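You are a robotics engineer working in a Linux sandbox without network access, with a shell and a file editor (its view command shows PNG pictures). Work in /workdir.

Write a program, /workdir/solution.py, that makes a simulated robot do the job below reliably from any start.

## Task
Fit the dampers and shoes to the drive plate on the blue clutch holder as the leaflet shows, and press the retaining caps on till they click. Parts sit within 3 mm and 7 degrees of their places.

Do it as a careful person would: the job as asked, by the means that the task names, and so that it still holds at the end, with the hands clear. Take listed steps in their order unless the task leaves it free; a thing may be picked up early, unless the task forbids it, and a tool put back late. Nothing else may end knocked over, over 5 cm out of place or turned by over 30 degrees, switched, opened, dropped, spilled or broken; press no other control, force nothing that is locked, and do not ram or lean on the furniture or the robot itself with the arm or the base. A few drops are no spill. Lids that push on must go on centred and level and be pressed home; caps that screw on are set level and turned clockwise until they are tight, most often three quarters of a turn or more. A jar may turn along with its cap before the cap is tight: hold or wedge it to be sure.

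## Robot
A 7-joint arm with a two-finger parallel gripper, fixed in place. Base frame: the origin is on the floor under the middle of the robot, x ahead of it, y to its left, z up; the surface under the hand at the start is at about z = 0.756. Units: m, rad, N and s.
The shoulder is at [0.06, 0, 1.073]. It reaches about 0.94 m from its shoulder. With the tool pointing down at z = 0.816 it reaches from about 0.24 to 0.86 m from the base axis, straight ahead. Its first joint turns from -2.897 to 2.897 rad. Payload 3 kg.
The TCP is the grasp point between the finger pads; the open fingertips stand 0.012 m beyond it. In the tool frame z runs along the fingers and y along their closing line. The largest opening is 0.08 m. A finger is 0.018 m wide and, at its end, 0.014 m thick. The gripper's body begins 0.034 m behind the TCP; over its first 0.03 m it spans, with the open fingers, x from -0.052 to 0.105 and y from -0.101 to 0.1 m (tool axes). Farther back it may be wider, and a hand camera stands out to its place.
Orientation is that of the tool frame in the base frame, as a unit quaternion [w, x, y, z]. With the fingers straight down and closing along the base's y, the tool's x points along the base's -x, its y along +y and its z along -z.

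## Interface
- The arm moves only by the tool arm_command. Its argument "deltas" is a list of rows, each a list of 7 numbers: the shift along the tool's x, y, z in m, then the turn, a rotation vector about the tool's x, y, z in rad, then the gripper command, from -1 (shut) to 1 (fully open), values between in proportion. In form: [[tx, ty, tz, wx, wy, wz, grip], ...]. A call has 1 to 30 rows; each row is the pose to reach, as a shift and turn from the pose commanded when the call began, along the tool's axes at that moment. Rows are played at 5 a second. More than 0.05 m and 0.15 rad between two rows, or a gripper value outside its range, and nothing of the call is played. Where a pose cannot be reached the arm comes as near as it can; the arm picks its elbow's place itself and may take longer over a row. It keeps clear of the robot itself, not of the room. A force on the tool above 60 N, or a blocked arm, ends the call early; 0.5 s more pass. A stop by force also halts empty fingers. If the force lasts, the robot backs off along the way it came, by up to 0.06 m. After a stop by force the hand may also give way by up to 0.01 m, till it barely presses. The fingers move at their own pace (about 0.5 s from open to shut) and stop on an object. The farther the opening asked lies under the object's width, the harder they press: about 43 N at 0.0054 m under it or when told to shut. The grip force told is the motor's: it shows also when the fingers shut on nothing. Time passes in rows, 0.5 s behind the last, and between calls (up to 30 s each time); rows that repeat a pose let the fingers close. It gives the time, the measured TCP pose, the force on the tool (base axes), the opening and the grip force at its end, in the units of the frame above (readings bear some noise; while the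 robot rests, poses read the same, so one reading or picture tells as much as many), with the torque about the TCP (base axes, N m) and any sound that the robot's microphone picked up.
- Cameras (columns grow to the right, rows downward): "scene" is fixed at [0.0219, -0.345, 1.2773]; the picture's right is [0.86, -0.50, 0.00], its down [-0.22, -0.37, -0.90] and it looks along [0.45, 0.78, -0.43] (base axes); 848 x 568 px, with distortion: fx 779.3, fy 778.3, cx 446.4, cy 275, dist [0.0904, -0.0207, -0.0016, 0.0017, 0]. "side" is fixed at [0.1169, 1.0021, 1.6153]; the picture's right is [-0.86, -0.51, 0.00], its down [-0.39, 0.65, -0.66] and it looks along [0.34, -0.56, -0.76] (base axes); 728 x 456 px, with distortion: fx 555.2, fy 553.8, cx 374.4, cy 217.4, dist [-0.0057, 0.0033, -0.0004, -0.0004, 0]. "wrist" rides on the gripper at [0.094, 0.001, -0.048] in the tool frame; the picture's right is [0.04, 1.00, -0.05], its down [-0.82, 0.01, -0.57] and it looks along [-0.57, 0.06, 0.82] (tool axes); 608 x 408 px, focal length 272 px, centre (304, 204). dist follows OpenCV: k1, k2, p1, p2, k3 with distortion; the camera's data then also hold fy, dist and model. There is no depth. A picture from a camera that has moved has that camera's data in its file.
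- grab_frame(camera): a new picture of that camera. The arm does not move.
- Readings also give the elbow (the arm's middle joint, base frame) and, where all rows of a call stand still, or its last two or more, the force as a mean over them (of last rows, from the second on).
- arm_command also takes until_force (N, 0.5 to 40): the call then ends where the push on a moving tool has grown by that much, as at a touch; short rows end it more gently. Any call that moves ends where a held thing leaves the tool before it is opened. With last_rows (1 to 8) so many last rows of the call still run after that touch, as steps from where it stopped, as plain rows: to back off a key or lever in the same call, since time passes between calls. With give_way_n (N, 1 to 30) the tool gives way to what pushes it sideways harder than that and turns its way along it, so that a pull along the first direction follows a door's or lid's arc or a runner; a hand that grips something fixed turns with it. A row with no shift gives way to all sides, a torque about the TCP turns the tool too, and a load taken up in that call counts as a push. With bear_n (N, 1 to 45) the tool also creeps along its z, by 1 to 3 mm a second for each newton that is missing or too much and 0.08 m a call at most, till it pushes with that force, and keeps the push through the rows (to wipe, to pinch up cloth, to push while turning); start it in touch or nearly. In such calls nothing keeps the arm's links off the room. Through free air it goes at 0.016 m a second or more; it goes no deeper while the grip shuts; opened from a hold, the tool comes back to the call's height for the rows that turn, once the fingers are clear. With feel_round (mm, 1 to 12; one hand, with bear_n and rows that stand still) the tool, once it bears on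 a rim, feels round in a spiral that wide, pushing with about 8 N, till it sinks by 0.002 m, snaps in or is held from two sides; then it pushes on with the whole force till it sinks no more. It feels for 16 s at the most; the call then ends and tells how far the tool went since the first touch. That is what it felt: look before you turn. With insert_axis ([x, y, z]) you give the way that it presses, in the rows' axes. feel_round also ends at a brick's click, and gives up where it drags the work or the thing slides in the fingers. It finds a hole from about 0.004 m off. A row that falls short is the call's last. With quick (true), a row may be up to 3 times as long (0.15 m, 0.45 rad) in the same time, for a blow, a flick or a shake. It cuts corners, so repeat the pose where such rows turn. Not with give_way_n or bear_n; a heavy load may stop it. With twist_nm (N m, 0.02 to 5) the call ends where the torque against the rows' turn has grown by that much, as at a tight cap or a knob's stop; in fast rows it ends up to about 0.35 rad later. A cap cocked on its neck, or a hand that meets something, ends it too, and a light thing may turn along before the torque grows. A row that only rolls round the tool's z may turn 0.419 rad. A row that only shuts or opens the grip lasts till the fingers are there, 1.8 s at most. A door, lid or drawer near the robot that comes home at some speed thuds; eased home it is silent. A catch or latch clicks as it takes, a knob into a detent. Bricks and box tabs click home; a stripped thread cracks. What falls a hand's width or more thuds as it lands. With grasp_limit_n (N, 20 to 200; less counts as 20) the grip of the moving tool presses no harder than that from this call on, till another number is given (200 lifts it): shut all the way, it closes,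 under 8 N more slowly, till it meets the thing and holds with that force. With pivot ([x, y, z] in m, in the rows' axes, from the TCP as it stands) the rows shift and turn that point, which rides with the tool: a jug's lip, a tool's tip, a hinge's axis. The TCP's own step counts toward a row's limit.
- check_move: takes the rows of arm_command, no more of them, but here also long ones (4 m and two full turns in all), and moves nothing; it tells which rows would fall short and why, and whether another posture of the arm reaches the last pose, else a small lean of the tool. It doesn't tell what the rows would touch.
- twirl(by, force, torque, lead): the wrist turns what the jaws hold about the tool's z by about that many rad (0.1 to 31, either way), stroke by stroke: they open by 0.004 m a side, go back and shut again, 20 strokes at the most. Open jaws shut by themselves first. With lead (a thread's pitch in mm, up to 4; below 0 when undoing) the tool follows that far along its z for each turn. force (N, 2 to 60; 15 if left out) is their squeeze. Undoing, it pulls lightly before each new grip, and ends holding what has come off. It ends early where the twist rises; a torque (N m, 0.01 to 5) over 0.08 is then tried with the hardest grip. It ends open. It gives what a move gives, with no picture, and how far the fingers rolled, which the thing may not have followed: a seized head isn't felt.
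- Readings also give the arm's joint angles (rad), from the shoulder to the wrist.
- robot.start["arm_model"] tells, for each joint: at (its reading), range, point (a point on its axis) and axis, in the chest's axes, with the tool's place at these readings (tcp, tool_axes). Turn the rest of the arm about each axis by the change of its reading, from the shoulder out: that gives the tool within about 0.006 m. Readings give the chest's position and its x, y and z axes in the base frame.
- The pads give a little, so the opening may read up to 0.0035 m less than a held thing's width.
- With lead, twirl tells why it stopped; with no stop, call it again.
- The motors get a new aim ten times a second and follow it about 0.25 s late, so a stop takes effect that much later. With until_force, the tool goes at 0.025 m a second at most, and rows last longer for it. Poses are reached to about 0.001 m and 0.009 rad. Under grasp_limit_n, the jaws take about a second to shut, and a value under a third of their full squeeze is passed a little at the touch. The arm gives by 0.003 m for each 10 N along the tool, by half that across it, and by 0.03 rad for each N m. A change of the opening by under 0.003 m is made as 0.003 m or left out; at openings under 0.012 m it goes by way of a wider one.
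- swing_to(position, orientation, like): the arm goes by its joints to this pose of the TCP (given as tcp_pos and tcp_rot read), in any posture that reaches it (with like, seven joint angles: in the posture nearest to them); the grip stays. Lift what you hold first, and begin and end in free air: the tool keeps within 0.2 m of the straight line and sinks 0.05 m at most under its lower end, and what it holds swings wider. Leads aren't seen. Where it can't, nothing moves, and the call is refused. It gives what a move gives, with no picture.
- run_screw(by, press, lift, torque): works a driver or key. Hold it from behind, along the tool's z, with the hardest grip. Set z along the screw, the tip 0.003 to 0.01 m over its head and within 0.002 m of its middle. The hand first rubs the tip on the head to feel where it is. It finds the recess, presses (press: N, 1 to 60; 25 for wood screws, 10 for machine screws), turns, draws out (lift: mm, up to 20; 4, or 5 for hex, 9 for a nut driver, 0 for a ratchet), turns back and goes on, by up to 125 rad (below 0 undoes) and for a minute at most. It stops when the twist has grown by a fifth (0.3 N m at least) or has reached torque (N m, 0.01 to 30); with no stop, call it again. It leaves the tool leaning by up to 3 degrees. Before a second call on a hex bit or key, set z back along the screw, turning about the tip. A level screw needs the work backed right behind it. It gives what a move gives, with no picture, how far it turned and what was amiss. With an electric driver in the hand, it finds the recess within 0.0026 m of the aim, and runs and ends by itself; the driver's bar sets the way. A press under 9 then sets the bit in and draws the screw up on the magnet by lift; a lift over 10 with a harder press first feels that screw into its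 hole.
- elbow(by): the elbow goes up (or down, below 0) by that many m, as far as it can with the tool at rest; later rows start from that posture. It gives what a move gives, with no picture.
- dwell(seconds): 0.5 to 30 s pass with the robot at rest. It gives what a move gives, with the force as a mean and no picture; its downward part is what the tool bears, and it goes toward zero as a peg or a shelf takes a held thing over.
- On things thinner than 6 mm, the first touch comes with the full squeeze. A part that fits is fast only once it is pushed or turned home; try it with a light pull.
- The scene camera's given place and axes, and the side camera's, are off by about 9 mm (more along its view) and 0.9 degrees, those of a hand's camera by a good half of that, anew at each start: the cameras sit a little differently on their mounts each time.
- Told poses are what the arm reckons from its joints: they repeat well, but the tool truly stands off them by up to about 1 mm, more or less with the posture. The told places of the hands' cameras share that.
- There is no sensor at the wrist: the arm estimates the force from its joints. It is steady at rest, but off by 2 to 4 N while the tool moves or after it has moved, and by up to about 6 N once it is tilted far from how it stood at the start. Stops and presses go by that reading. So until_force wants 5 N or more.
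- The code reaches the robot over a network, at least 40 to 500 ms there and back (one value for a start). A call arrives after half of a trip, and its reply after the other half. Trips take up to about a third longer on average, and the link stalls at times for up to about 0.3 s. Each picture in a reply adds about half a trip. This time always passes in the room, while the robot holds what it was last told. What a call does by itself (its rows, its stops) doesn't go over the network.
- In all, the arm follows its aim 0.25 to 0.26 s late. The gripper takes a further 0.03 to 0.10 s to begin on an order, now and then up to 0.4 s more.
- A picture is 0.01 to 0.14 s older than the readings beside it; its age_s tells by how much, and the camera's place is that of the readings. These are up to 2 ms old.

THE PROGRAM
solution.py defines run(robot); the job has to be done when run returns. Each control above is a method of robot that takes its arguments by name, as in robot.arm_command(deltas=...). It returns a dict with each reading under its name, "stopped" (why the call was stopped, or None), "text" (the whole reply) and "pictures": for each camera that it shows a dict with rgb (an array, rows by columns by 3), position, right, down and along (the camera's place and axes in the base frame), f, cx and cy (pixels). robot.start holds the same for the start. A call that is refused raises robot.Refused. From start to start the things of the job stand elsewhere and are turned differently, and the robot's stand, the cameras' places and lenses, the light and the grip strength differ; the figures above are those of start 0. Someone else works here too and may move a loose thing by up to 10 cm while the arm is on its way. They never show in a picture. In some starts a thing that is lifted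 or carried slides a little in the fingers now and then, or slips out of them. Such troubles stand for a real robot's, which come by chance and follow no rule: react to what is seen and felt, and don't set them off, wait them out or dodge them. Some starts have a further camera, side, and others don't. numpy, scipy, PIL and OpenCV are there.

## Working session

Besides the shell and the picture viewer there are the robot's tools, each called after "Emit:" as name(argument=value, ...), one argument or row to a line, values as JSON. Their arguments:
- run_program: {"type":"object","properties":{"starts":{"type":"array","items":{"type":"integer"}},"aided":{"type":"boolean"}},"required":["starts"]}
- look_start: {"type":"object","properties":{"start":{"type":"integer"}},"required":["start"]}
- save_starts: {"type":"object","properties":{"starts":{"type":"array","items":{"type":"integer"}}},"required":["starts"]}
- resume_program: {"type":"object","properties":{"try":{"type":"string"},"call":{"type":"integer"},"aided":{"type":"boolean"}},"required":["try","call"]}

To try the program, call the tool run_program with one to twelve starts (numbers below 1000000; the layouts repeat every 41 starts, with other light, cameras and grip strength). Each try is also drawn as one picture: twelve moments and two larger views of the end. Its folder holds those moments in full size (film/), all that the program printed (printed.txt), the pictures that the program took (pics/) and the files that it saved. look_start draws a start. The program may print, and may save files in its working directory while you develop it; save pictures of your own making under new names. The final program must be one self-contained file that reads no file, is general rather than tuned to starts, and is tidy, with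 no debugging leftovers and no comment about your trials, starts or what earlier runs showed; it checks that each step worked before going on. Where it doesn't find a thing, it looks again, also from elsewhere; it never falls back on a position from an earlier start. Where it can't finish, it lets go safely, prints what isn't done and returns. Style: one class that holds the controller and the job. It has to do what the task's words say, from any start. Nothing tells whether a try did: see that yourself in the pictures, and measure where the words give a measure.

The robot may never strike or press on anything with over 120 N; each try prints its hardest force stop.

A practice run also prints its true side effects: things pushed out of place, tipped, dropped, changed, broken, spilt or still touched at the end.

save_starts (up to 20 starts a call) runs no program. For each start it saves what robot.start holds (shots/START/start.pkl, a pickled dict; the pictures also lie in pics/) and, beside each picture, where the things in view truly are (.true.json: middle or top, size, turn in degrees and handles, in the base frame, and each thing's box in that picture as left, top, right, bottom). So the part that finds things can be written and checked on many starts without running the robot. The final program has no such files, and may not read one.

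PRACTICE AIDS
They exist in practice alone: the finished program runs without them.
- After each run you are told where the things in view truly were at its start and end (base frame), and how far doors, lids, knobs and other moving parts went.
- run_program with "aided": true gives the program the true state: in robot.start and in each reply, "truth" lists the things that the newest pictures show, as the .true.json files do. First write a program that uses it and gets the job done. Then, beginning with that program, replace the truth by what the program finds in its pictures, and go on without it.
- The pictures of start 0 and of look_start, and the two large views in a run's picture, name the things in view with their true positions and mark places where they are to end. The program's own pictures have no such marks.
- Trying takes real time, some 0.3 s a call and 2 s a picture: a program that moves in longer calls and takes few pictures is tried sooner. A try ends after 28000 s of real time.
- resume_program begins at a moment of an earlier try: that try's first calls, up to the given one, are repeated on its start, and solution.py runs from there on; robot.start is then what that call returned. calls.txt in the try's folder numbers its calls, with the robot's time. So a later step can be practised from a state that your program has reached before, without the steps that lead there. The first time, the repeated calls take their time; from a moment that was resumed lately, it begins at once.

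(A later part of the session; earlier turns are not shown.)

Emit:
run_program(
  starts=[334,335,336,337,338,339,340,341,7013,52871,400123,918274],
)

```text
start 334: the program ran to its end; ended at 812 s after 454 calls; force stops 0; side effects: none; picture: runs/041_start334/film.png
truly, at the start (base frame, m): clutch holder middle [0.328, 0.4, 0.794], turned 106.0 degrees; rubber damper middle [0.459, 0.36, 0.779], turned -51.0 degrees; clutch shoe middle [0.155, 0.496, 0.78], turned -71.0 degrees; rubber damper middle [0.458, 0.218, 0.769], turned -112.0 degrees; clutch shoe middle [0.252, 0.55, 0.78], turned -46.0 degrees; rubber damper middle [0.446, 0.321, 0.779], turned 11.0 degrees; clutch shoe middle [0.263, 0.681, 0.775], turned 134.0 degrees; retaining cap middle [0.477, 0.385, 0.778], turned -169.0 degrees; retaining cap middle [0.544, 0.367, 0.778], turned 40.0 degrees; retaining cap middle [0.419, 0.317, 0.778], turned 87.0 degrees; shoe board middle [0.247, 0.537, 0.768], turned -49.0 degrees
truly, at the end (base frame, m): clutch holder middle [0.328, 0.399, 0.794], turned 105.0 degrees; rubber damper middle [0.326, 0.36, 0.806], turned -36.0 degrees; clutch shoe middle [0.311, 0.371, 0.807], turned -165.0 degrees; rubber damper middle [0.296, 0.42, 0.806], turned -39.0 degrees; clutch shoe middle [0.361, 0.397, 0.807], turned -45.0 degrees; rubber damper middle [0.363, 0.416, 0.806], turned -26.0 degrees; clutch shoe middle [0.314, 0.428, 0.807], turned 76.0 degrees; retaining cap middle [0.339, 0.439, 0.82], turned -150.0 degrees; retaining cap middle [0.288, 0.388, 0.82], turned 80.0 degrees; retaining cap middle [0.358, 0.37, 0.82], turned 111.0 degrees; damper board middle [0.495, 0.332, 0.768], turned -34.0 degrees; shoe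 board middle [0.247, 0.537, 0.768], turned -49.0 degrees; broken clip middle [0.528, 0.497, 0.764], turned -4.0 degrees
Setback: the part slipped out of the fingers.
All dampers, shoes and caps are fitted.

start 335: the program ran to its end; ended at 569 s after 350 calls; force stops 0; side effects: none; picture: runs/041_start335/film.png
truly, at the start (base frame, m): clutch holder middle [0.49, 0.369, 0.802], turned -165.0 degrees; rubber damper middle [0.613, 0.26, 0.786], turned 84.0 degrees; clutch shoe middle [0.398, 0.579, 0.788], turned 7.0 degrees; rubber damper middle [0.615, 0.196, 0.786], turned -97.0 degrees; clutch shoe middle [0.528, 0.594, 0.788], turned 136.0 degrees; rubber damper middle [0.561, 0.251, 0.786], turned -28.0 degrees; clutch shoe middle [0.458, 0.489, 0.788], turned -31.0 degrees; retaining cap middle [0.501, 0.191, 0.785], turned -78.0 degrees; retaining cap middle [0.501, 0.146, 0.785], turned -51.0 degrees; retaining cap middle [0.644, 0.234, 0.785], turned 140.0 degrees
truly, at the end (base frame, m): clutch holder middle [0.49, 0.369, 0.802], turned -165.0 degrees; rubber damper middle [0.53, 0.367, 0.815], turned 32.0 degrees; clutch shoe middle [0.46, 0.354, 0.816], turned 165.0 degrees; rubber damper middle [0.471, 0.405, 0.815], turned -39.0 degrees; clutch shoe middle [0.492, 0.403, 0.816], turned 46.0 degrees; rubber damper middle [0.468, 0.335, 0.815], turned -18.0 degrees; clutch shoe middle [0.518, 0.35, 0.816], turned -75.0 degrees; retaining cap middle [0.521, 0.4, 0.829], turned -56.0 degrees; retaining cap middle [0.501, 0.327, 0.829], turned -40.0 degrees; retaining cap middle [0.448, 0.38, 0.829], turned 163.0 degrees; damper board middle [0.567, 0.215, 0.775], turned -80.0 degrees
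All dampers, shoes and caps are fitted.

start 336: the program ran to its end; ended at 617 s after 387 calls; force stops 0; side effects: none; picture: runs/041_start336/film.png
truly, at the start (base frame, m): clutch holder middle [0.485, 0.019, 0.801], turned -85.0 degrees; rubber damper middle [0.404, -0.173, 0.786], turned 139.0 degrees; clutch shoe middle [0.482, 0.225, 0.786], turned 47.0 degrees; rubber damper middle [0.416, -0.189, 0.786], turned 61.0 degrees; clutch shoe middle [0.537, 0.174, 0.786], turned 80.0 degrees; rubber damper middle [0.579, -0.154, 0.775], turned 169.0 degrees; clutch shoe middle [0.636, 0.148, 0.786], turned -79.0 degrees; retaining cap middle [0.521, -0.1, 0.774], turned 2.0 degrees; retaining cap middle [0.465, -0.172, 0.785], turned -5.0 degrees; retaining cap middle [0.421, -0.067, 0.774], turned -108.0 degrees; damper board middle [0.479, -0.167, 0.774], turned -99.0 degrees; rag middle [0.68, -0.404, 0.787], its own corners [[0.677, -0.392, 0.778], [0.703, -0.423, 0.769], [0.84, -0.417, 0.769], [0.631, -0.314, 0.774]], 45% lying open
truly, at the end (base frame, m): clutch holder middle [0.484, 0.02, 0.801], turned -86.0 degrees; rubber damper middle [0.514, -0.008, 0.814], turned 94.0 degrees; clutch shoe middle [0.508, 0.045, 0.815], turned 5.0 degrees; rubber damper middle [0.494, 0.06, 0.814], turned 131.0 degrees; clutch shoe middle [0.451, 0.028, 0.815], turned 125.0 degrees; rubber damper middle [0.445, 0.008, 0.814], turned -180.0 degrees; clutch shoe middle [0.494, -0.014, 0.815], turned -116.0 degrees; retaining cap middle [0.529, 0.023, 0.829], turned -69.0 degrees; retaining cap middle [0.465, -0.02, 0.829], turned 18.0 degrees; retaining cap middle [0.459, 0.057, 0.829], turned -166.0 degrees; damper board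 middle [0.479, -0.167, 0.774], turned -99.0 degrees; broken clip middle [0.641, -0.028, 0.77], turned -101.0 degrees; shoe board middle [0.558, 0.175, 0.773], turned -113.0 degrees
All dampers, shoes and caps are fitted.

start 337: the program ran to its end; ended at 795 s after 443 calls; force stops 0; side effects: none; picture: runs/041_start337/film.png
truly, at the start (base frame, m): clutch holder middle [0.56, 0.509, 0.782], turned -159.0 degrees; rubber damper middle [0.54, 0.257, 0.767], turned 125.0 degrees; clutch shoe middle [0.353, 0.497, 0.769], turned 153.0 degrees; rubber damper middle [0.642, 0.334, 0.767], turned 17.0 degrees; clutch shoe middle [0.391, 0.623, 0.769], turned 122.0 degrees; rubber damper middle [0.632, 0.418, 0.757], turned -118.0 degrees; clutch shoe middle [0.486, 0.728, 0.758], turned -157.0 degrees; retaining cap middle [0.555, 0.347, 0.766], turned -124.0 degrees; retaining cap middle [0.671, 0.381, 0.757], turned 165.0 degrees; retaining cap middle [0.59, 0.255, 0.766], turned 162.0 degrees
truly, at the end (base frame, m): clutch holder middle [0.56, 0.508, 0.782], turned -159.0 degrees; rubber damper middle [0.598, 0.51, 0.794], turned 70.0 degrees; clutch shoe middle [0.558, 0.54, 0.794], turned 51.0 degrees; rubber damper middle [0.539, 0.54, 0.794], turned 70.0 degrees; clutch shoe middle [0.588, 0.493, 0.794], turned -70.0 degrees; rubber damper middle [0.542, 0.475, 0.794], turned -77.0 degrees; clutch shoe middle [0.532, 0.491, 0.794], turned 170.0 degrees; retaining cap middle [0.586, 0.54, 0.807], turned -107.0 degrees; retaining cap middle [0.52, 0.515, 0.807], turned 52.0 degrees; retaining cap middle [0.574, 0.47, 0.807], turned 168.0 degrees; damper board middle [0.579, 0.318, 0.756], turned -27.0 degrees; shoe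 board middle [0.403, 0.605, 0.757], turned -57.0 degrees
All dampers, shoes and caps are fitted.

start 338: the program ran to its end; ended at 662 s after 410 calls; force stops 0; side effects: none; picture: runs/041_start338/film.png
truly, at the start (base frame, m): clutch holder middle [0.32, 0.566, 0.798], turned 154.0 degrees; rubber damper middle [0.436, 0.416, 0.783], turned 68.0 degrees; clutch shoe middle [0.16, 0.695, 0.784], turned -146.0 degrees; rubber damper middle [0.468, 0.499, 0.783], turned 124.0 degrees; clutch shoe middle [0.224, 0.723, 0.784], turned -176.0 degrees; rubber damper middle [0.341, 0.435, 0.773], turned 51.0 degrees; clutch shoe middle [0.284, 0.791, 0.784], turned 176.0 degrees; retaining cap middle [0.525, 0.446, 0.782], turned 45.0 degrees; retaining cap middle [0.47, 0.361, 0.782], turned 83.0 degrees; retaining cap middle [0.439, 0.531, 0.772], turned -98.0 degrees; damper board middle [0.463, 0.427, 0.771], turned -41.0 degrees; broken clip middle [0.46, 0.66, 0.768], turned -99.0 degrees
truly, at the end (base frame, m): clutch holder middle [0.317, 0.565, 0.798], turned 155.0 degrees; rubber damper middle [0.345, 0.538, 0.81], turned 116.0 degrees; clutch shoe middle [0.339, 0.589, 0.811], turned 5.0 degrees; rubber damper middle [0.279, 0.553, 0.81], turned 64.0 degrees; clutch shoe middle [0.284, 0.572, 0.811], turned 125.0 degrees; rubber damper middle [0.326, 0.603, 0.81], turned 35.0 degrees; clutch shoe middle [0.326, 0.533, 0.811], turned -115.0 degrees; retaining cap middle [0.359, 0.568, 0.825], turned 70.0 degrees; retaining cap middle [0.292, 0.6, 0.825], turned 105.0 degrees; retaining cap middle [0.298, 0.526, 0.825], turned -147.0 degrees; damper board middle [0.463, 0.427, 0.771], turned -41.0 degrees
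Setback: the part slipped out of the fingers.
All dampers, shoes and caps are fitted.

start 339: the program ran to its end; ended at 560 s after 347 calls; force stops 0; side effects: none; picture: runs/041_start339/film.png
truly, at the start (base frame, m): clutch holder middle [0.275, 0.517, 0.799], turned -100.0 degrees; rubber damper middle [0.447, 0.4, 0.785], turned 4.0 degrees; clutch shoe middle [0.106, 0.477, 0.782], turned 171.0 degrees; rubber damper middle [0.386, 0.349, 0.785], turned -77.0 degrees; clutch shoe middle [0.182, 0.611, 0.785], turned 40.0 degrees; rubber damper middle [0.379, 0.403, 0.785], turned -36.0 degrees; clutch shoe middle [0.135, 0.694, 0.785], turned -70.0 degrees; retaining cap middle [0.408, 0.432, 0.784], turned -158.0 degrees; retaining cap middle [0.378, 0.462, 0.784], turned 18.0 degrees; retaining cap middle [0.343, 0.414, 0.784], turned 10.0 degrees; shoe board middle [0.146, 0.598, 0.773], turned -25.0 degrees
truly, at the end (base frame, m): clutch holder middle [0.274, 0.516, 0.799], turned -101.0 degrees; rubber damper middle [0.294, 0.483, 0.811], turned 37.0 degrees; clutch shoe middle [0.246, 0.531, 0.812], turned 109.0 degrees; rubber damper middle [0.236, 0.515, 0.811], turned 16.0 degrees; clutch shoe middle [0.301, 0.532, 0.812], turned -10.0 degrees; rubber damper middle [0.293, 0.549, 0.811], turned -63.0 degrees; clutch shoe middle [0.275, 0.483, 0.812], turned -131.0 degrees; retaining cap middle [0.261, 0.554, 0.825], turned -148.0 degrees; retaining cap middle [0.315, 0.508, 0.825], turned -1.0 degrees; retaining cap middle [0.247, 0.485, 0.825], turned 17.0 degrees; damper board middle [0.366, 0.389, 0.773], turned -36.0 degrees; shoe board middle [0.146, 0.598, 0.773], turned -25.0 degrees; broken clip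 middle [0.34, 0.641, 0.77], turned 21.0 degrees
All dampers, shoes and caps are fitted.

start 340: the program ran to its end; ended at 731 s after 454 calls; force stops 0; side effects: none; picture: runs/041_start340/film.png
truly, at the start (base frame, m): clutch holder middle [0.273, 0.622, 0.783], turned 143.0 degrees; rubber damper middle [0.408, 0.515, 0.769], turned -60.0 degrees; clutch shoe middle [0.137, 0.652, 0.77], turned -105.0 degrees; rubber damper middle [0.303, 0.49, 0.759], turned -40.0 degrees; clutch shoe middle [0.054, 0.704, 0.77], turned -144.0 degrees; rubber damper middle [0.356, 0.495, 0.769], turned -114.0 degrees; clutch shoe middle [0.081, 0.841, 0.77], turned 12.0 degrees; retaining cap middle [0.433, 0.502, 0.768], turned -55.0 degrees; retaining cap middle [0.418, 0.556, 0.768], turned -145.0 degrees; retaining cap middle [0.423, 0.627, 0.768], turned -64.0 degrees
truly, at the end (base frame, m): clutch holder middle [0.273, 0.622, 0.783], turned 143.0 degrees; rubber damper middle [0.235, 0.619, 0.795], turned 28.0 degrees; clutch shoe middle [0.276, 0.589, 0.796], turned -128.0 degrees; rubber damper middle [0.295, 0.59, 0.795], turned -19.0 degrees; clutch shoe middle [0.299, 0.639, 0.796], turned -6.0 degrees; rubber damper middle [0.289, 0.656, 0.795], turned -136.0 degrees; clutch shoe middle [0.244, 0.635, 0.796], turned 112.0 degrees; retaining cap middle [0.257, 0.659, 0.808], turned -39.0 degrees; retaining cap middle [0.248, 0.589, 0.808], turned -137.0 degrees; retaining cap middle [0.314, 0.616, 0.808], turned -58.0 degrees; damper board middle [0.4, 0.555, 0.757], turned -35.0 degrees
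Setback: the damper is no longer where it was.
All dampers, shoes and caps are fitted.

start 341: the program ran to its end; ended at 677 s after 440 calls; force stops 0; side effects: none; picture: runs/041_start341/film.png
truly, at the start (base frame, m): clutch holder middle [0.338, 0.602, 0.797], turned -47.0 degrees; rubber damper middle [0.529, 0.461, 0.78], turned 4.0 degrees; clutch shoe middle [0.175, 0.776, 0.782], turned -109.0 degrees; rubber damper middle [0.598, 0.493, 0.78], turned 1.0 degrees; clutch shoe middle [0.273, 0.818, 0.782], turned -5.0 degrees; rubber damper middle [0.515, 0.592, 0.771], turned -94.0 degrees; clutch shoe middle [0.237, 0.7, 0.782], turned -90.0 degrees; retaining cap middle [0.402, 0.521, 0.769], turned -62.0 degrees; retaining cap middle [0.523, 0.53, 0.779], turned -65.0 degrees; retaining cap middle [0.484, 0.454, 0.779], turned 23.0 degrees
truly, at the end (base frame, m): clutch holder middle [0.338, 0.602, 0.797], turned -47.0 degrees; rubber damper middle [0.314, 0.568, 0.81], turned 6.0 degrees; clutch shoe middle [0.305, 0.587, 0.812], turned 163.0 degrees; rubber damper middle [0.32, 0.64, 0.81], turned 39.0 degrees; clutch shoe middle [0.367, 0.581, 0.812], turned -78.0 degrees; rubber damper middle [0.38, 0.599, 0.81], turned -38.0 degrees; clutch shoe middle [0.341, 0.637, 0.812], turned 43.0 degrees; retaining cap middle [0.348, 0.558, 0.826], turned -134.0 degrees; retaining cap middle [0.295, 0.615, 0.826], turned -38.0 degrees; retaining cap middle [0.371, 0.633, 0.826], turned 34.0 degrees; damper board middle [0.52, 0.479, 0.768], turned -44.0 degrees
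Setback: the part slipped out of the fingers.
Setback: the part slipped out of the fingers.
All dampers, shoes and caps are fitted.

start 7013: the program ran to its end; ended at 591 s after 354 calls; force stops 0; side effects: none; picture: runs/041_start7013/film.png
truly, at the start (base frame, m): clutch holder middle [0.367, 0.501, 0.799], turned 128.0 degrees; rubber damper middle [0.523, 0.461, 0.781], turned -19.0 degrees; clutch shoe middle [0.239, 0.606, 0.783], turned 78.0 degrees; rubber damper middle [0.526, 0.528, 0.771], turned 69.0 degrees; clutch shoe middle [0.312, 0.68, 0.783], turned 129.0 degrees; rubber damper middle [0.561, 0.413, 0.781], turned -21.0 degrees; clutch shoe middle [0.316, 0.773, 0.783], turned -168.0 degrees; retaining cap middle [0.456, 0.386, 0.78], turned -143.0 degrees; retaining cap middle [0.545, 0.514, 0.78], turned -68.0 degrees; retaining cap middle [0.49, 0.505, 0.77], turned 146.0 degrees; damper board middle [0.525, 0.426, 0.769], turned -54.0 degrees
truly, at the end (base frame, m): clutch holder middle [0.365, 0.5, 0.799], turned 127.0 degrees; rubber damper middle [0.379, 0.46, 0.812], turned 5.0 degrees; clutch shoe middle [0.358, 0.465, 0.813], turned -143.0 degrees; rubber damper middle [0.323, 0.509, 0.812], turned 68.0 degrees; clutch shoe middle [0.338, 0.524, 0.813], turned 97.0 degrees; rubber damper middle [0.394, 0.533, 0.812], turned -40.0 degrees; clutch shoe middle [0.399, 0.512, 0.813], turned -22.0 degrees; retaining cap middle [0.328, 0.472, 0.828], turned -153.0 degrees; retaining cap middle [0.36, 0.547, 0.828], turned -44.0 degrees; retaining cap middle [0.408, 0.482, 0.828], turned -120.0 degrees; damper board middle [0.525, 0.426, 0.769], turned -54.0 degrees
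All dampers, shoes and caps are fitted.

start 52871: the program ran to its end; ended at 2878 s after 1243 calls; force stops 0; side effects: none; picture: runs/041_start52871/film.png
truly, at the start (base frame, m): clutch holder middle [0.415, 0.578, 0.784], turned -14.0 degrees; rubber damper middle [0.528, 0.551, 0.768], turned 156.0 degrees; clutch shoe middle [0.185, 0.693, 0.768], turned -175.0 degrees; rubber damper middle [0.434, 0.436, 0.758], turned -83.0 degrees; clutch shoe middle [0.293, 0.686, 0.765], turned -104.0 degrees; rubber damper middle [0.53, 0.429, 0.768], turned 10.0 degrees; clutch shoe middle [0.247, 0.819, 0.768], turned 22.0 degrees; retaining cap middle [0.484, 0.466, 0.767], turned -102.0 degrees; retaining cap middle [0.468, 0.531, 0.757], turned -146.0 degrees; retaining cap middle [0.566, 0.535, 0.767], turned -178.0 degrees; damper board middle [0.545, 0.509, 0.756], turned -22.0 degrees; shoe board middle [0.205, 0.714, 0.756], turned -44.0 degrees; broken clip middle [0.563, 0.658, 0.753], turned 9.0 degrees
truly, at the end (base frame, m): clutch holder middle [0.417, 0.58, 0.784], turned -14.0 degrees; rubber damper middle [0.415, 0.54, 0.797], turned 168.0 degrees; clutch shoe middle [0.401, 0.611, 0.798], turned 74.0 degrees; rubber damper middle [0.453, 0.599, 0.797], turned -123.0 degrees; clutch shoe middle [0.451, 0.579, 0.798], turned -44.0 degrees; rubber damper middle [0.382, 0.603, 0.797], turned 75.0 degrees; clutch shoe middle [0.398, 0.551, 0.798], turned -166.0 degrees; retaining cap middle [0.375, 0.569, 0.812], turned -87.0 degrees; retaining cap middle [0.468, 0.531, 0.757], turned -146.0 degrees; retaining cap middle [0.428, 0.623, 0.812], turned -152.0 degrees; damper board middle [0.545, 0.509, 0.756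], turned -22.0 degrees
Setback: no loose cap is to be seen.
Setback: no loose cap is to be seen.
Setback: no loose cap is to be seen.
Setback: no loose cap is to be seen.
Setback: no loose cap is to be seen.
Setback: no loose cap is to be seen.
Setback: no loose cap is to be seen.
Setback: no loose cap is to be seen.
Setback: no loose cap is to be seen.
Setback: no loose cap is to be seen.
Setback: no loose cap is to be seen.
Setback: no loose cap is to be seen.
Setback: no loose cap is to be seen.
Setback: no loose cap is to be seen.
Setback: no loose cap is to be seen.
Setback: no loose cap is to be seen.
Setback: no loose cap is to be seen.
Setback: no loose cap is to be seen.
Setback: no loose cap is to be seen.
Setback: no loose cap is to be seen.
Not done: 1 cap(s) not fitted.

start 400123: the program ran to its end; ended at 807 s after 449 calls; force stops 0; side effects: none; picture: runs/041_start400123/film.png
truly, at the start (base frame, m): clutch holder middle [0.247, 0.446, 0.788], turned 179.0 degrees; rubber damper middle [0.419, 0.395, 0.761], turned 85.0 degrees; clutch shoe middle [0.219, 0.708, 0.773], turned 133.0 degrees; rubber damper middle [0.37, 0.222, 0.771], turned -101.0 degrees; clutch shoe middle [0.141, 0.626, 0.773], turned -62.0 degrees; rubber damper middle [0.391, 0.272, 0.771], turned 179.0 degrees; clutch shoe middle [0.231, 0.64, 0.773], turned 41.0 degrees; retaining cap middle [0.282, 0.337, 0.76], turned 11.0 degrees; retaining cap middle [0.335, 0.264, 0.77], turned -72.0 degrees; retaining cap middle [0.389, 0.35, 0.77], turned 40.0 degrees; damper board middle [0.369, 0.293, 0.76], turned -50.0 degrees; broken clip middle [0.473, 0.511, 0.756], turned -11.0 degrees; rag middle [0.7, 0.309, 0.773], its own corners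 [[0.689, 0.315, 0.764], [0.73, 0.314, 0.755], [0.817, 0.42, 0.756], [0.6, 0.334, 0.76]], 45% lying open
truly, at the end (base frame, m): clutch holder middle [0.245, 0.446, 0.788], turned 179.0 degrees; rubber damper middle [0.213, 0.419, 0.801], turned 63.0 degrees; clutch shoe middle [0.268, 0.419, 0.802], turned -91.0 degrees; rubber damper middle [0.238, 0.487, 0.801], turned -60.0 degrees; clutch shoe middle [0.257, 0.479, 0.802], turned 29.0 degrees; rubber damper middle [0.285, 0.432, 0.801], turned -92.0 degrees; clutch shoe middle [0.21, 0.439, 0.802], turned 148.0 degrees; retaining cap middle [0.206, 0.47, 0.817], turned -6.0 degrees; retaining cap middle [0.285, 0.468, 0.817], turned -58.0 degrees; retaining cap middle [0.244, 0.401, 0.817], turned 50.0 degrees; damper board middle [0.369, 0.293, 0.76], turned -50.0 degrees; broken clip middle [0.473, 0.511, 0.756], turned -11.0 degrees; shoe board middle [0.142, 0.65, 0.76], turned -59.0 degrees
Setback: the part slipped out of the fingers.
All dampers, shoes and caps are fitted.

start 918274: the program ran to its end; ended at 628 s after 367 calls; force stops 0; side effects: none; picture: runs/041_start918274/film.png
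truly, at the start (base frame, m): clutch holder middle [0.433, 0.384, 0.804], turned -59.0 degrees; rubber damper middle [0.554, 0.295, 0.776], turned 76.0 degrees; clutch shoe middle [0.309, 0.5, 0.787], turned -141.0 degrees; rubber damper middle [0.596, 0.269, 0.787], turned -157.0 degrees; clutch shoe middle [0.371, 0.545, 0.787], turned 0.0 degrees; rubber damper middle [0.666, 0.213, 0.776], turned 94.0 degrees; clutch shoe middle [0.402, 0.609, 0.787], turned -31.0 degrees; retaining cap middle [0.499, 0.156, 0.786], turned -104.0 degrees; retaining cap middle [0.575, 0.212, 0.786], turned 56.0 degrees; retaining cap middle [0.539, 0.162, 0.786], turned -140.0 degrees; shoe board middle [0.364, 0.551, 0.774], turned -43.0 degrees; broken clip middle [0.629, 0.441, 0.771], turned -77.0 degrees; damper board middle [0.565, 0.19, 0.775], turned -64.0 degrees
truly, at the end (base frame, m): clutch holder middle [0.433, 0.383, 0.804], turned -58.0 degrees; rubber damper middle [0.423, 0.424, 0.817], turned 116.0 degrees; clutch shoe middle [0.459, 0.357, 0.818], turned -88.0 degrees; rubber damper middle [0.474, 0.371, 0.817], turned -156.0 degrees; clutch shoe middle [0.398, 0.374, 0.818], turned 153.0 degrees; rubber damper middle [0.402, 0.353, 0.817], turned 109.0 degrees; clutch shoe middle [0.443, 0.417, 0.818], turned 33.0 degrees; retaining cap middle [0.435, 0.336, 0.833], turned -73.0 degrees; retaining cap middle [0.472, 0.407, 0.833], turned 82.0 degrees; retaining cap middle [0.392, 0.404, 0.833], turned -115.0 degrees; damper board middle [0.565, 0.19, 0.775], turned -64.0 degrees; shoe board middle [0.364, 0.551, 0.774], turned -43.0 degrees; broken clip middle [0.629, 0.441, 0.771], turned -77.0 degrees
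All dampers, shoes and caps are fitted.
```

```bash
cd /workdir; ls; ls dev | head -100; wc -l src/*.py; cat dev/q19.py; cat dev/mk.sh
```

```text
__pycache__
dev
pics
runs
shots
solution.py
src
start0
base.py
cache
cal.py
cal0.pkl
data.py
dbg.py
dims.py
dims2.py
e1.py
e10.py
e11.py
e2.py
e3.py
e4.py
e5.py
e6.py
e7.py
e8.py
e9.py
final.py
final_032.py
final_041.py
gather.py
geo.py
geo2.py
h.py
inj.py
inj2.py
m.png
m1.png
mk.sh
mont.py
notes.txt
o.png
plan.png
pr.py
probe.py
q1.py
q10.py
q11.py
q12.py
q13.py
q14.py
q15.py
q16.py
q17.py
q18.py
q19.py
q2.py
q20.py
q21.py
q22.py
q3.py
q4.py
q5.py
q6.py
q7.py
q8.py
q9.py
r.py
sm.py
sol.py
src_025
src_030
src_032
src_041
sub.py
summ.py
t1.py
t10.py
t11.py
t12.py
t2.py
t20.py
t21.py
t22.py
t23.py
t3.py
t4.py
t5.py
t6.py
t7.py
t8.py
t9.py
x1.py
x2.py
x3.py
  131 src/00_head.py
   22 src/10_init.py
   77 src/20_motion.py
  106 src/30_pictures.py
   68 src/40_shapes.py
  100 src/50_spot.py
  171 src/60_fit.py
  271 src/70_look.py
  206 src/80_plan.py
  427 src/90_job.py
 1579 total
from r import *
np.set_printoptions(precision=3,suppress=True)
at=load_run('038_start224'); c=at(20)[0]; c.setbacks=0; c.blocks=[]
fs=sorted(glob.glob('/workdir/runs/032_start224/pics/*wrist.png'),key=lambda f:int(f.split('/')[-1].split('_')[0]))[2:]
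def V(i):
    p=json.load(open(fs[i][:-3]+'json')); p['rgb']=cv2.imread(fs[i])[...,::-1]; return c.make_view(p)
c.note=lambda n,*a,**k: print(n,*[np.round(x,3) if not isinstance(x,str) else x for x in a]) if a[2:] and a[2]>.3 else None
c.holder[:2,3]=[.293,.469]
for k in (3,33):
    W=[V(i) for i in range(k,k+10)]
    c.list_parts(W)
#!/bin/bash
cd /workdir; cat src/*.py "$@" > solution.py; python -m py_compile solution.py
```

```bash
cd /workdir; cat src/50_spot.py src/70_look.py
```

```text
    # ------------------------------------------------------------------ finding things roughly

    @staticmethod
    def peaks(score, least, spacing, most=6):
        """Cells of the best separate maxima of a map."""
        score, found = np.nan_to_num(score).astype(np.float32), []
        while len(found) < most and score.max() > least:
            row, column = np.unravel_index(score.argmax(), score.shape)
            found.append((row, column))
            cv2.circle(score, (int(column), int(row)), spacing, 0, -1)
        return found

    @staticmethod
    def edge_field(rgb, faint=0.04):
        """Edges as complex numbers: twice their direction, and a size that levels off at 1."""
        logs = np.log(np.maximum(rgb, 0) + 15)
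        slope = np.gradient(logs, axis=1) + 1j * np.gradient(logs, axis=0)
        field = np.nan_to_num((slope ** 2).mean(2))
        return (field / (abs(field) + faint ** 2)).astype(np.complex64)

    @staticmethod
    def outline_match(spectrum, lines, cell):
        """How well lines about the origin lie along the edges, for each cell as that origin."""
        pattern, length = np.zeros(spectrum.shape[-2:], np.complex64), 0
        for line in lines:
            step = np.diff(line[:, 0] + 1j * line[:, 1])
            column, row = np.round((line[1:, :2] + line[:-1, :2]) / 2 / cell).astype(int).T
            np.add.at(pattern, (row, column), -step ** 2 / abs(step))
            length += abs(step).sum()
        return fft.ifft2(spectrum * fft.fft2(pattern).conj()).real / length

    def spot_holder(self, views):
        """The place where the views best agree on a dark disc on a blue base, or None."""
        cell, places, scores = 0.003, [], []
        rims = [arc(radius, 0, count=121) for radius in np.arange(0.047, 0.067, 0.002)]
        for view in views:
            grid = self.plan_grid(view.tool[:3, 3], self.bench + PLATE.top * self.scale * MM, 360, cell)
            spectrum = fft.fft2(self.edge_field(self.colours(view, grid)))
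            roundness = np.max([self.outline_match(spectrum, [rim], cell) for rim in rims], 0)
            for index in self.peaks(roundness * (apart(grid) < 0.9), 0.2, 8, 15):
                place = grid[index]
                offset = view.pose[:3, 3] - place
                near = np.degrees(np.arctan2(offset[1], offset[0]))
                rings = [arc(0.042, 0, place), arc(0.075, 0, place, (near + 90, near + 270))]
                rings += [arc(0.058, z, place, (near - 40, near + 40)) for z in (-0.02, -0.028, -0.036)]
                rgb = self.consensus(self.colours(view, np.stack(rings, 1))) + 10
                dark, blue = likeness("holder", rgb), np.log(rgb[:, 2] / rgb[:, 0])
                cues = np.clip(np.nan_to_num([dark[0] - dark[1], blue[2:].max() - blue[1]]), 0.1, 0.5) / 0.5
                places.append(place)
                scores.append(roundness[index] ** 2 * cues.prod())
        if not places:
            return None
        places = np.array(places)
        votes = (apart(places[:, None], places) < 0.02) * np.array(scores)
        best = votes[votes.sum(1).argmax()]
        return best @ places / best.sum() if best.sum() > 0.2 else None

    def spot_small(self, kind, views, centre, floors, cells=CELLS, least=0.2):
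        """Places where the views agree on a small black or brass thing standing on one of the floors."""
        scores = []
        for floor in floors:
            grid = self.plan_grid(centre, floor + 0.006, cells)
            layers = [likeness(kind, self.colours(view, grid)) for view in views]
            core = blur(self.consensus(layers, 0.2, min(3, len(views) - 1)), 1.0)
            ring = np.round(polar(0.016 / CELL, np.arange(0, 360, 30))[:, :2]).astype(int)
            scores.append(np.nan_to_num(core - self.consensus([np.roll(core, step, (0, 1)) for step in ring], 0.7)))
        best, level = np.max(scores, 0), np.argmax(scores, 0)
        return [Record(kind=kind, score=best[index], pose=frame([*grid[index][:2], floors[level[index]] + 0.006]))
                for index in self.peaks(best * (apart(grid) < 0.93), least, 6, 10)]

    def match_shoes(self, views, planes, cells):
        """Poses at which the views agree on the outline of a shoe, either way up, in one of the planes."""
        grid, fields = self.plan_grid((0, 0), 0, cells), []
        for plane in planes:
            points = apply(plane, grid)
            layers = np.array([self.colours(view, points) for view in views])
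            count = np.maximum(np.isfinite(layers[..., 0]).sum(0), min(4, len(views)))
            fields.append(sum(map(self.edge_field, layers)) / count.astype(np.float32))
        spectrum = fft.fft2(np.array(fields))
        outline = [line for line, _ in self.part_shape("shoe").edges[:-1]]
        turns = [turn(UP * yaw) @ face for face in (np.eye(3), DOWNWARD) for yaw in np.radians(np.arange(0, 360, 5))]
        best, (which, level) = np.zeros((cells, cells)), np.zeros((2, cells, cells), int)
        for number, rotation in enumerate(turns):
            scores = self.outline_match(spectrum, [line @ rotation.T for line in outline], CELL)
            better = scores.max(0) > best
            best[better], which[better], level[better] = scores[:, better].max(0), number, scores[:, better].argmax(0)
        sunk = HEIGHT["shoe"] / 2 * self.scale * MM * UP
        return [Record(kind="shoe", score=best[at], pose=planes[level[at]] @ frame(grid[at] - sunk, turns[which[at]]))
                for at in self.peaks(best, 0.2, 16, 8)]

    def spot_shoes_near(self, views, place, heights=(0.002, 0.007, 0.012), cells=64):
        """The poses, flat or leaning, of shoes about a place, the best first."""
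        leans = [np.zeros(3), *polar(0.17, np.arange(0, 360, 60)), *polar(0.35, np.arange(0, 360, 40))]
        return self.match_shoes(views, [frame(place + UP * z, turn(lean)) for lean in leans for z in heights], cells)

    def spot_shoes(self, views, centre):
        level = np.array([*centre[:2], self.bench + (BOARD + HEIGHT["shoe"] * self.scale * MM) / 2])
        rough = self.match_shoes(views, [frame(level + UP * z) for z in (0.002, 0.007, 0.012)], CELLS)
        return [shoe for guess in rough for shoe in self.spot_shoes_near(views, np.r_[guess.pose[:2, 3], level[2]])[:1]]

    # ------------------------------------------------------------------ looking

    def snap(self):
        return self.make_view(self.robot.grab_frame(camera="wrist")["pictures"]["wrist"])

    def masked(self, view, points):
        """The view without what a convex body hides."""
        hull = cv2.convexHull(np.round(self.project(view, points).clip(-5000, 5000)).astype(np.int32))
        free = cv2.polylines(cv2.fillConvexPoly(view.free.copy(), hull, 0), [hull], True, 0, 7)
        return Record(**{**vars(view), "free": free})

    def past_held(self, view):
        if self.held is None:
            return view
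        return self.masked(view, apply(view.tool @ self.held.grip, self.surface(self.part_shape(self.held.kind))))

    def past_holder(self, view, place=SHOULDER):
        """The view without what the holder hides of a place on it or off it."""
        if self.on_holder(place):
            return Record(**{**vars(view), "screens": self.placed(self.holder, self.holder_shape(self.fitted).solids)})
        return self.masked(view, self.holder_surface())

    def on_holder(self, place):
        return apart(place, self.holder[:3, 3]) < PLATE.radius * self.scale * MM

    def look_from(self, pose):
        self.travel(pose)
        return self.past_held(self.snap())

    def look_down(self, bearing, distance, pitch):
        position = SHOULDER + distance * heading(bearing)
        return self.look_from(frame([*position[:2], self.bench + 0.3], hand(bearing, pitch)))

    def look_at(self, point, bearing, distance, slant=0.6):
        """A view of a point along a bearing, slant off the vertical, as nearly as reach and room allow."""
        camera, options = self.mount @ self.fix, []
        ahead = azimuth(point)
        concessions = itertools.product((0, 0.5, 1), (0, 0.3, 0.55), (0, 0.25, 0.45), (0, 0.03, 0.07))
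        for swing, lean, lower, back in concessions:
            side = wrap(bearing - ahead - 0.8) + 0.8
            rotation = hand(ahead + side * (1 - swing), 0.6 - slant - lean)
            along = heading(ahead + side - swing * (side - np.clip(side, -0.55, 0.55)))
            sight = along * np.sin(slant + lower) - UP * np.cos(slant + lower)
            if sight @ rotation @ camera[:3, 2] > 0.88:
                pose = frame(point - sight * (distance + back) - rotation @ camera[:3, 3], rotation)
                options.append(Record(pose=pose, cost=swing + lean + 2 * lower + 10 * back, width=self.width))
        return self.look_from(self.choose(options, self.obstacles(room=0.004)).pose)

    def circle_holder(self, place):
        point = np.array([*place[:2], self.bench + 0.04])
        stops = ((-1.5, 0.16, 0.5), (-0.7, 0.19, 0.25), (0, 0.18, 0.75),
                 (0.8, 0.17, 0.6), (1.6, 0.18, 0.25), (2.4, 0.16, 0.45))
        return [self.look_at(point, azimuth(point) + side, distance, slant) for side, distance, slant in stops]

    def sweep_for_holder(self, bearing):
        """Looks down to either side of a bearing, ever farther off, till the holder shows."""
        views = []
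        for distance, side in itertools.product((0.45, 0.62), (-0.35, 0, 0.35, -0.8, 0.8, -1.3)):
            views.append(self.look_down(np.clip(bearing + side, -1.0, 1.75), distance, 0))
            place = self.spot_holder(views[-3:]) if len(views) >= 3 else None
            if place is not None:
                return place, views
        raise RuntimeError("the holder is not to be seen")

    def find_holder(self, place, views=None):
        """Measures the holder from all round, and seeks it afresh if it is not at the place."""
        for _ in range(3):
            if views is None:
                place, _ = self.sweep_for_holder(azimuth(place))
                views = self.circle_holder(place)
            seen, scale = self.spot_holder(views), self.scale
            result = self.measure_holder(views, place if seen is None else seen)
            self.note("holder", result.score, self.scale)
            if result.score > (0.66 if self.holder is None else 0.55):
                self.holder = result.pose
                return
            views, self.scale = None, scale
        raise RuntimeError("the holder could not be measured")

    def track_holder(self, view):
        """Follows small shifts of the holder in one view; False if it is not where it was."""
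        shape, results = self.holder_shape(self.fitted), []
        for yaw in (0, 0.06, -0.06, 0.12, -0.12):
            start = self.slide([view], shape, self.holder @ frame(rotation=turn(UP * yaw)), (8, 8, 0))
            results.append(self.fit([view], shape, start, [0.003, 0.003, 0, 0, 0, 0.05, 0]))
        result = max(results, key=BY_SCORE)
        self.note("track", result.score, (result.pose[:3, 3] - self.holder[:3, 3]) / MM, np.degrees(rotvec(result.pose @ inv(self.holder))[2]), shown=(view, shape, result.pose))
        if result.score > 0.5:
            self.holder = result.pose
        return result.score > 0.5

    def pin_shape(self, kind, station):
        """The pin that takes a part, as far as the other parts leave it in view."""
        shape = self.holder_shape([other for other in self.fitted if other != (kind, station)])
        axis = self.seat("damper" if kind == "damper" else "cap", station)[:3, 3]
        shape.edges = [(line, body) for line, body in shape.edges if apart(line.mean(0), axis) < MM]
        return shape

    def survey(self, centre):
        """Two rows of views from high above the bench round a place."""
        bearing, distance = azimuth(centre), apart(centre)
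        sides = np.linspace(0.32, -0.32, 5) / distance
        views = [self.look_down(bearing + side, max(distance - 0.1, 0.38), 0.3) for side in sides]
        return views + [self.look_down(bearing - side, min(distance + 0.1, 0.76), -0.15) for side in sides]

    @staticmethod
    def rectangle(image, row, column, angle):
        """How clearly a map steps down on four sides round a cell, and the corners of that rectangle."""
        axes = turn(UP * angle)[:2, :2]
        warp = np.c_[axes, [column, row] - axes @ [90, 90]]
        patch, spans, steps = cv2.warpAffine(image, cv2.invertAffineTransform(warp), (181, 181)), [(60, 120)], []
        for side in (patch, patch.T) * 2:
            rise = np.gradient(side[slice(*spans[-1])], axis=1).clip(-0.05, 0.05).mean(0)
            spans.append([rise[:80].argmax(), 101 + rise[101:].argmin()])
            steps.append(abs(rise[spans[-1]]))
        (left, right), (near, far) = np.array(spans[3:]) + [0.5, -0.5]
        return np.prod(steps[2:]) ** 0.25, [(left, near, 1), (right, near, 1), (right, far, 1), (left, far, 1)] @ warp.T

    def map_scenery(self, views):
        """Notes tall things, dark things and boards as obstacles, and where the bench is bare."""
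        centre = self.holder[:3, 3]
        grid, cloud = self.plan_grid(centre, self.bench), np.unique(self.cloud, axis=0)
        ground = cloud[(abs(cloud[:, 2] - self.bench) < 0.006) & (cKDTree(cloud).query(cloud, 8)[0][:, -1] < 0.03)]
        group = fclusterdata(ground, 0.1, "distance")
        ground = ground[group == np.bincount(group).argmax()]
        tall = cloud[(cloud[:, 2] > self.bench + 0.035) & (apart(cloud, centre) > 0.18)]
        sure = tall[cKDTree(tall).query(tall, 4)[0][:, -1] < 0.004]
        tall = np.unique(np.round(tall[cKDTree(sure).query(tall, 2)[0][:, -1] < 0.05] / 0.008), axis=0) * 0.008

        def area(corners):
            hull = cv2.convexHull(np.round(corners).astype(np.int32))
            return cv2.fillConvexPoly(np.zeros(grid.shape[:2], np.uint8), hull, 1) > 0

        def shrunk(mask, radius, how=cv2.MORPH_ERODE):
            return cv2.morphologyEx(mask.astype(np.uint8), how, disc(radius)) > 0

        bench = area((ground - grid[0, 0])[:, :2] / CELL)
        plan = np.log(self.consensus([self.colours(view, grid + BOARD * UP) for view in views]) + 10)
        near = plan[bench & (apart(grid, centre) < 0.3) & np.isfinite(plan[..., 0])]
        glare = plan[..., 2] > np.log(255)
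        plan = np.nan_to_num(plan - np.median(near[near[:, 2] > np.quantile(near[:, 2], 0.6)], axis=0))
        warmth = (plan[..., 0] - plan[..., 2]).clip(-0.03, 0.4) * ~glare
        wood = blur(warmth.clip(0, 0.25) * (plan[..., 2] > -0.6), 16) * (apart(grid, centre) < 0.35)
        boards, bare = np.zeros_like(bench), shrunk(bench, 0.03) & ~shrunk(plan.mean(2) < -0.35, 0.004, cv2.MORPH_OPEN)
        for cell in self.peaks(wood, 0.07, 55, 5):
            fits = [self.rectangle(warmth, *cell, angle) for angle in np.radians(np.arange(90))]
            clearness, corners = max(fits, key=lambda entry: entry[0])
            boards |= area(corners) & (clearness > 0.024)
            bare &= ~area(corners) | (clearness < 0.018)
        dark = shrunk(plan.max(2) < -0.8, 0.018, cv2.MORPH_OPEN) & bench & (apart(grid, centre) > 0.12)
        sparse = (np.indices(bench.shape) % 5 == 0).all(0)
        self.scenery = np.vstack([self.with_room(tall, 0.015), self.with_room(grid[dark & sparse] + 0.045 * UP, 0.003),
                                  self.with_room(grid[boards & (sparse | ~shrunk(boards, CELL))] + BOARD * UP, 0.0025)])
        self.free_spots = grid[::10, ::10][shrunk(bare, 0.05)[::10, ::10]]
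        self.note("map", plan=(plan + 5.2, grid, bench))

    def list_parts(self, views):
        """Notes the loose parts that the views agree on; with no damper left, a dark spot may be a shoe on its edge."""
        centre = np.mean([view.tool[:3, 3] for view in views], 0)
        views, floors = [self.past_holder(view) for view in views], self.bench + np.array([0, BOARD])
        guesses = self.spot_shoes(views, centre) + self.spot_small("cap", views, centre, floors)
        if self.open_stations("damper") or self.setbacks > 1:
            guesses += self.spot_small("damper" if self.open_stations("damper") else "shoe", views, centre, floors)
        clutter, self.loose = self.scenery[self.scenery[:, 2] > self.bench + 0.03, :3], []
        for guess in guesses:
            place, shoe = guess.pose[:3, 3], guess.kind == "shoe"
            if self.on_holder(place) or apart(place) > 0.95 or self.taken(place):
                continue
            if (apart(clutter, place) < 0.03).sum() > 6:
                continue
            if shoe and sum(part.score > 0.7 for part in self.candidates("shoe")) >= len(self.open_stations("shoe")):
                continue
            nearest = sorted(views, key=lambda view: apart(view.tool[:3, 3], place))[:5]
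            part = self.measure_part(nearest, guess, hopeless=-1 if shoe else 0.25, enough=0.54)
            self.note("list", part.kind, guess.score, part.score, part.pose[:3, 3], np.degrees(tilt(part.pose)))
            self.enlist(part)

    def enlist(self, part):
        if self.credible(part, 0.62 if part.kind == "shoe" else 0.4) and not self.taken(part.pose[:3, 3]):
            self.loose.append(part)

    def credible(self, part, least):
        """Whether a match is loose, stands above the bench unlike a stain, and is good; setbacks lower the bar."""
        good = part.score > least - 0.025 * min(self.setbacks, 4)
        return good and part.pose[2, 3] > self.bench + 0.0025 and not self.in_clutch(part)

    def station_of(self, part):
        """The station on whose pin a part sits, or None."""
        for station in range(3):
            off = inv(self.holder @ self.seat(part.kind, station)) @ part.pose
            if norm(off[:3, 3]) < 0.008 and (part.kind != "shoe" or off[2, 2] > 0 and abs(rotvec(off)[2]) < 0.12):
                return station
        return None

    def in_clutch(self, part):
        """Whether a match lies within the hub or the fitted parts."""
        solids = self.placed(self.holder, self.holder_shape(self.fitted).solids)
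        spine = apply(part.pose, self.part_shape(part.kind).solids[:, None, :3] * [1, 1, 0])
        within = (apart(solids[:, :3], spine) < solids[:, 4] + 0.003) & (spine[..., 2] < solids[:, 3])
        return (within & (solids[:, 4] > 0.005)).any(1).mean() > 0.3

    def taken(self, place):
        """Whether a place lies within a known loose part."""
        for part in self.loose:
            solids = self.part_shape(part.kind).solids
            if (apart(apply(part.pose, solids[:, :3] * [1, 1, 0]), place) < solids[:, 4] + 0.003).any():
                return True
        return False

    def take_stock(self):
        """Calibrates the camera and finds the holder, the loose parts and what stands around them."""
        scene = self.robot.start["pictures"]["scene"]
        watched = scene["position"] + scene["along"] * (self.bench - scene["position"][2]) / scene["along"][2]
        place, views = self.sweep_for_holder(azimuth(watched) - 0.3)
        wide, close = self.survey(place), self.circle_holder(place)
        self.cloud = self.calibrate(views[-3:] + wide + close)
        self.find_holder(place, close)
        self.map_scenery(wide)
        self.list_parts(wide)

    def look_over_bench(self):
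        """Surveys the bench anew; after setbacks from farther to one side or the other."""
        centre = self.holder[:3, 3]
        aside = (0, 0, 0.2, -0.2)[self.setbacks % 4]
        views = self.survey(centre + aside * heading(azimuth(centre) + np.pi / 2))
        place = self.spot_holder(views)
        if place is not None and apart(place, centre) > 0.012:
            self.find_holder(place, self.circle_holder(place))
        if not aside:
            self.map_scenery(views)
        self.list_parts(views)

    def look_over_holder(self, kind):
        """Notes a part that has fallen onto the holder, to be tried before the others."""
        views, size = self.circle_holder(self.holder[:3, 3]), self.scale * MM
        self.find_holder(self.holder[:3, 3], views)
        plate = apply(self.holder, PLATE.top * size * UP)
        views = [self.past_holder(view, plate) for view in views]
        if kind == "shoe":
            guesses = self.spot_shoes_near(views, plate, np.arange(0.005, 0.055, 0.005), 112)
        else:
            floors = [plate[2], plate[2] + (kind == "cap") * HEIGHT["shoe"] * size]
            guesses = self.spot_small(kind, views, plate, floors, 64, 0.08)
        for guess in guesses:
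            if self.on_holder(guess.pose[:3, 3]) and not self.in_clutch(guess):
                part = self.measure_part(views, guess, hopeless=0, enough=0.54)
                self.note("fallen", kind, guess.score, part.score, part.pose[:3, 3], np.degrees(tilt(part.pose)))
                part.tries = -3
                self.enlist(part)

    def examine(self, guess):
        """Measures a loose part from close by; None if it is not there."""
        place, views, part = guess.pose[:3, 3], [], guess
        trust = 1 if self.on_holder(place) else guess.score
        hopeless = 0.25 if trust < 1 and tilt(guess.pose) < 0.5 else -1
        stray = 0.05 if guess.score == 1 else 0.02
        for sides in ((-0.65, 0.65), (1.7, -1.7)):
            for side in sides:
                with suppress(LookupError):
                    views.append(self.past_holder(self.look_at(place, azimuth(place) + side, 0.135), place))
            if not views:
                return None
            near = self.spot_shoes_near(views, place, cells=96) if guess.kind == "shoe" else []
            near = [shoe for shoe in near if apart(shoe.pose[:3, 3], place) < stray and shoe.score > 0.3] + [guess]
            starts = [near[0], part] if self.on_edge(part) else near[:1]
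            part = max((self.measure_part(views, start, hopeless, enough=0.66) for start in starts), key=BY_SCORE)
            self.note("examine", part.kind, part.score, part.pose[:3, 3], np.degrees(tilt(part.pose)), shown=(views[-1], self.part_shape(part.kind, part.pose), part.pose))
            if part.score > 0.66 and tilt(part.pose) < 0.5:
                break
        return part if self.credible(part, (0.8 if part.kind == "shoe" else 0.7) - 0.3 * trust) else None
```

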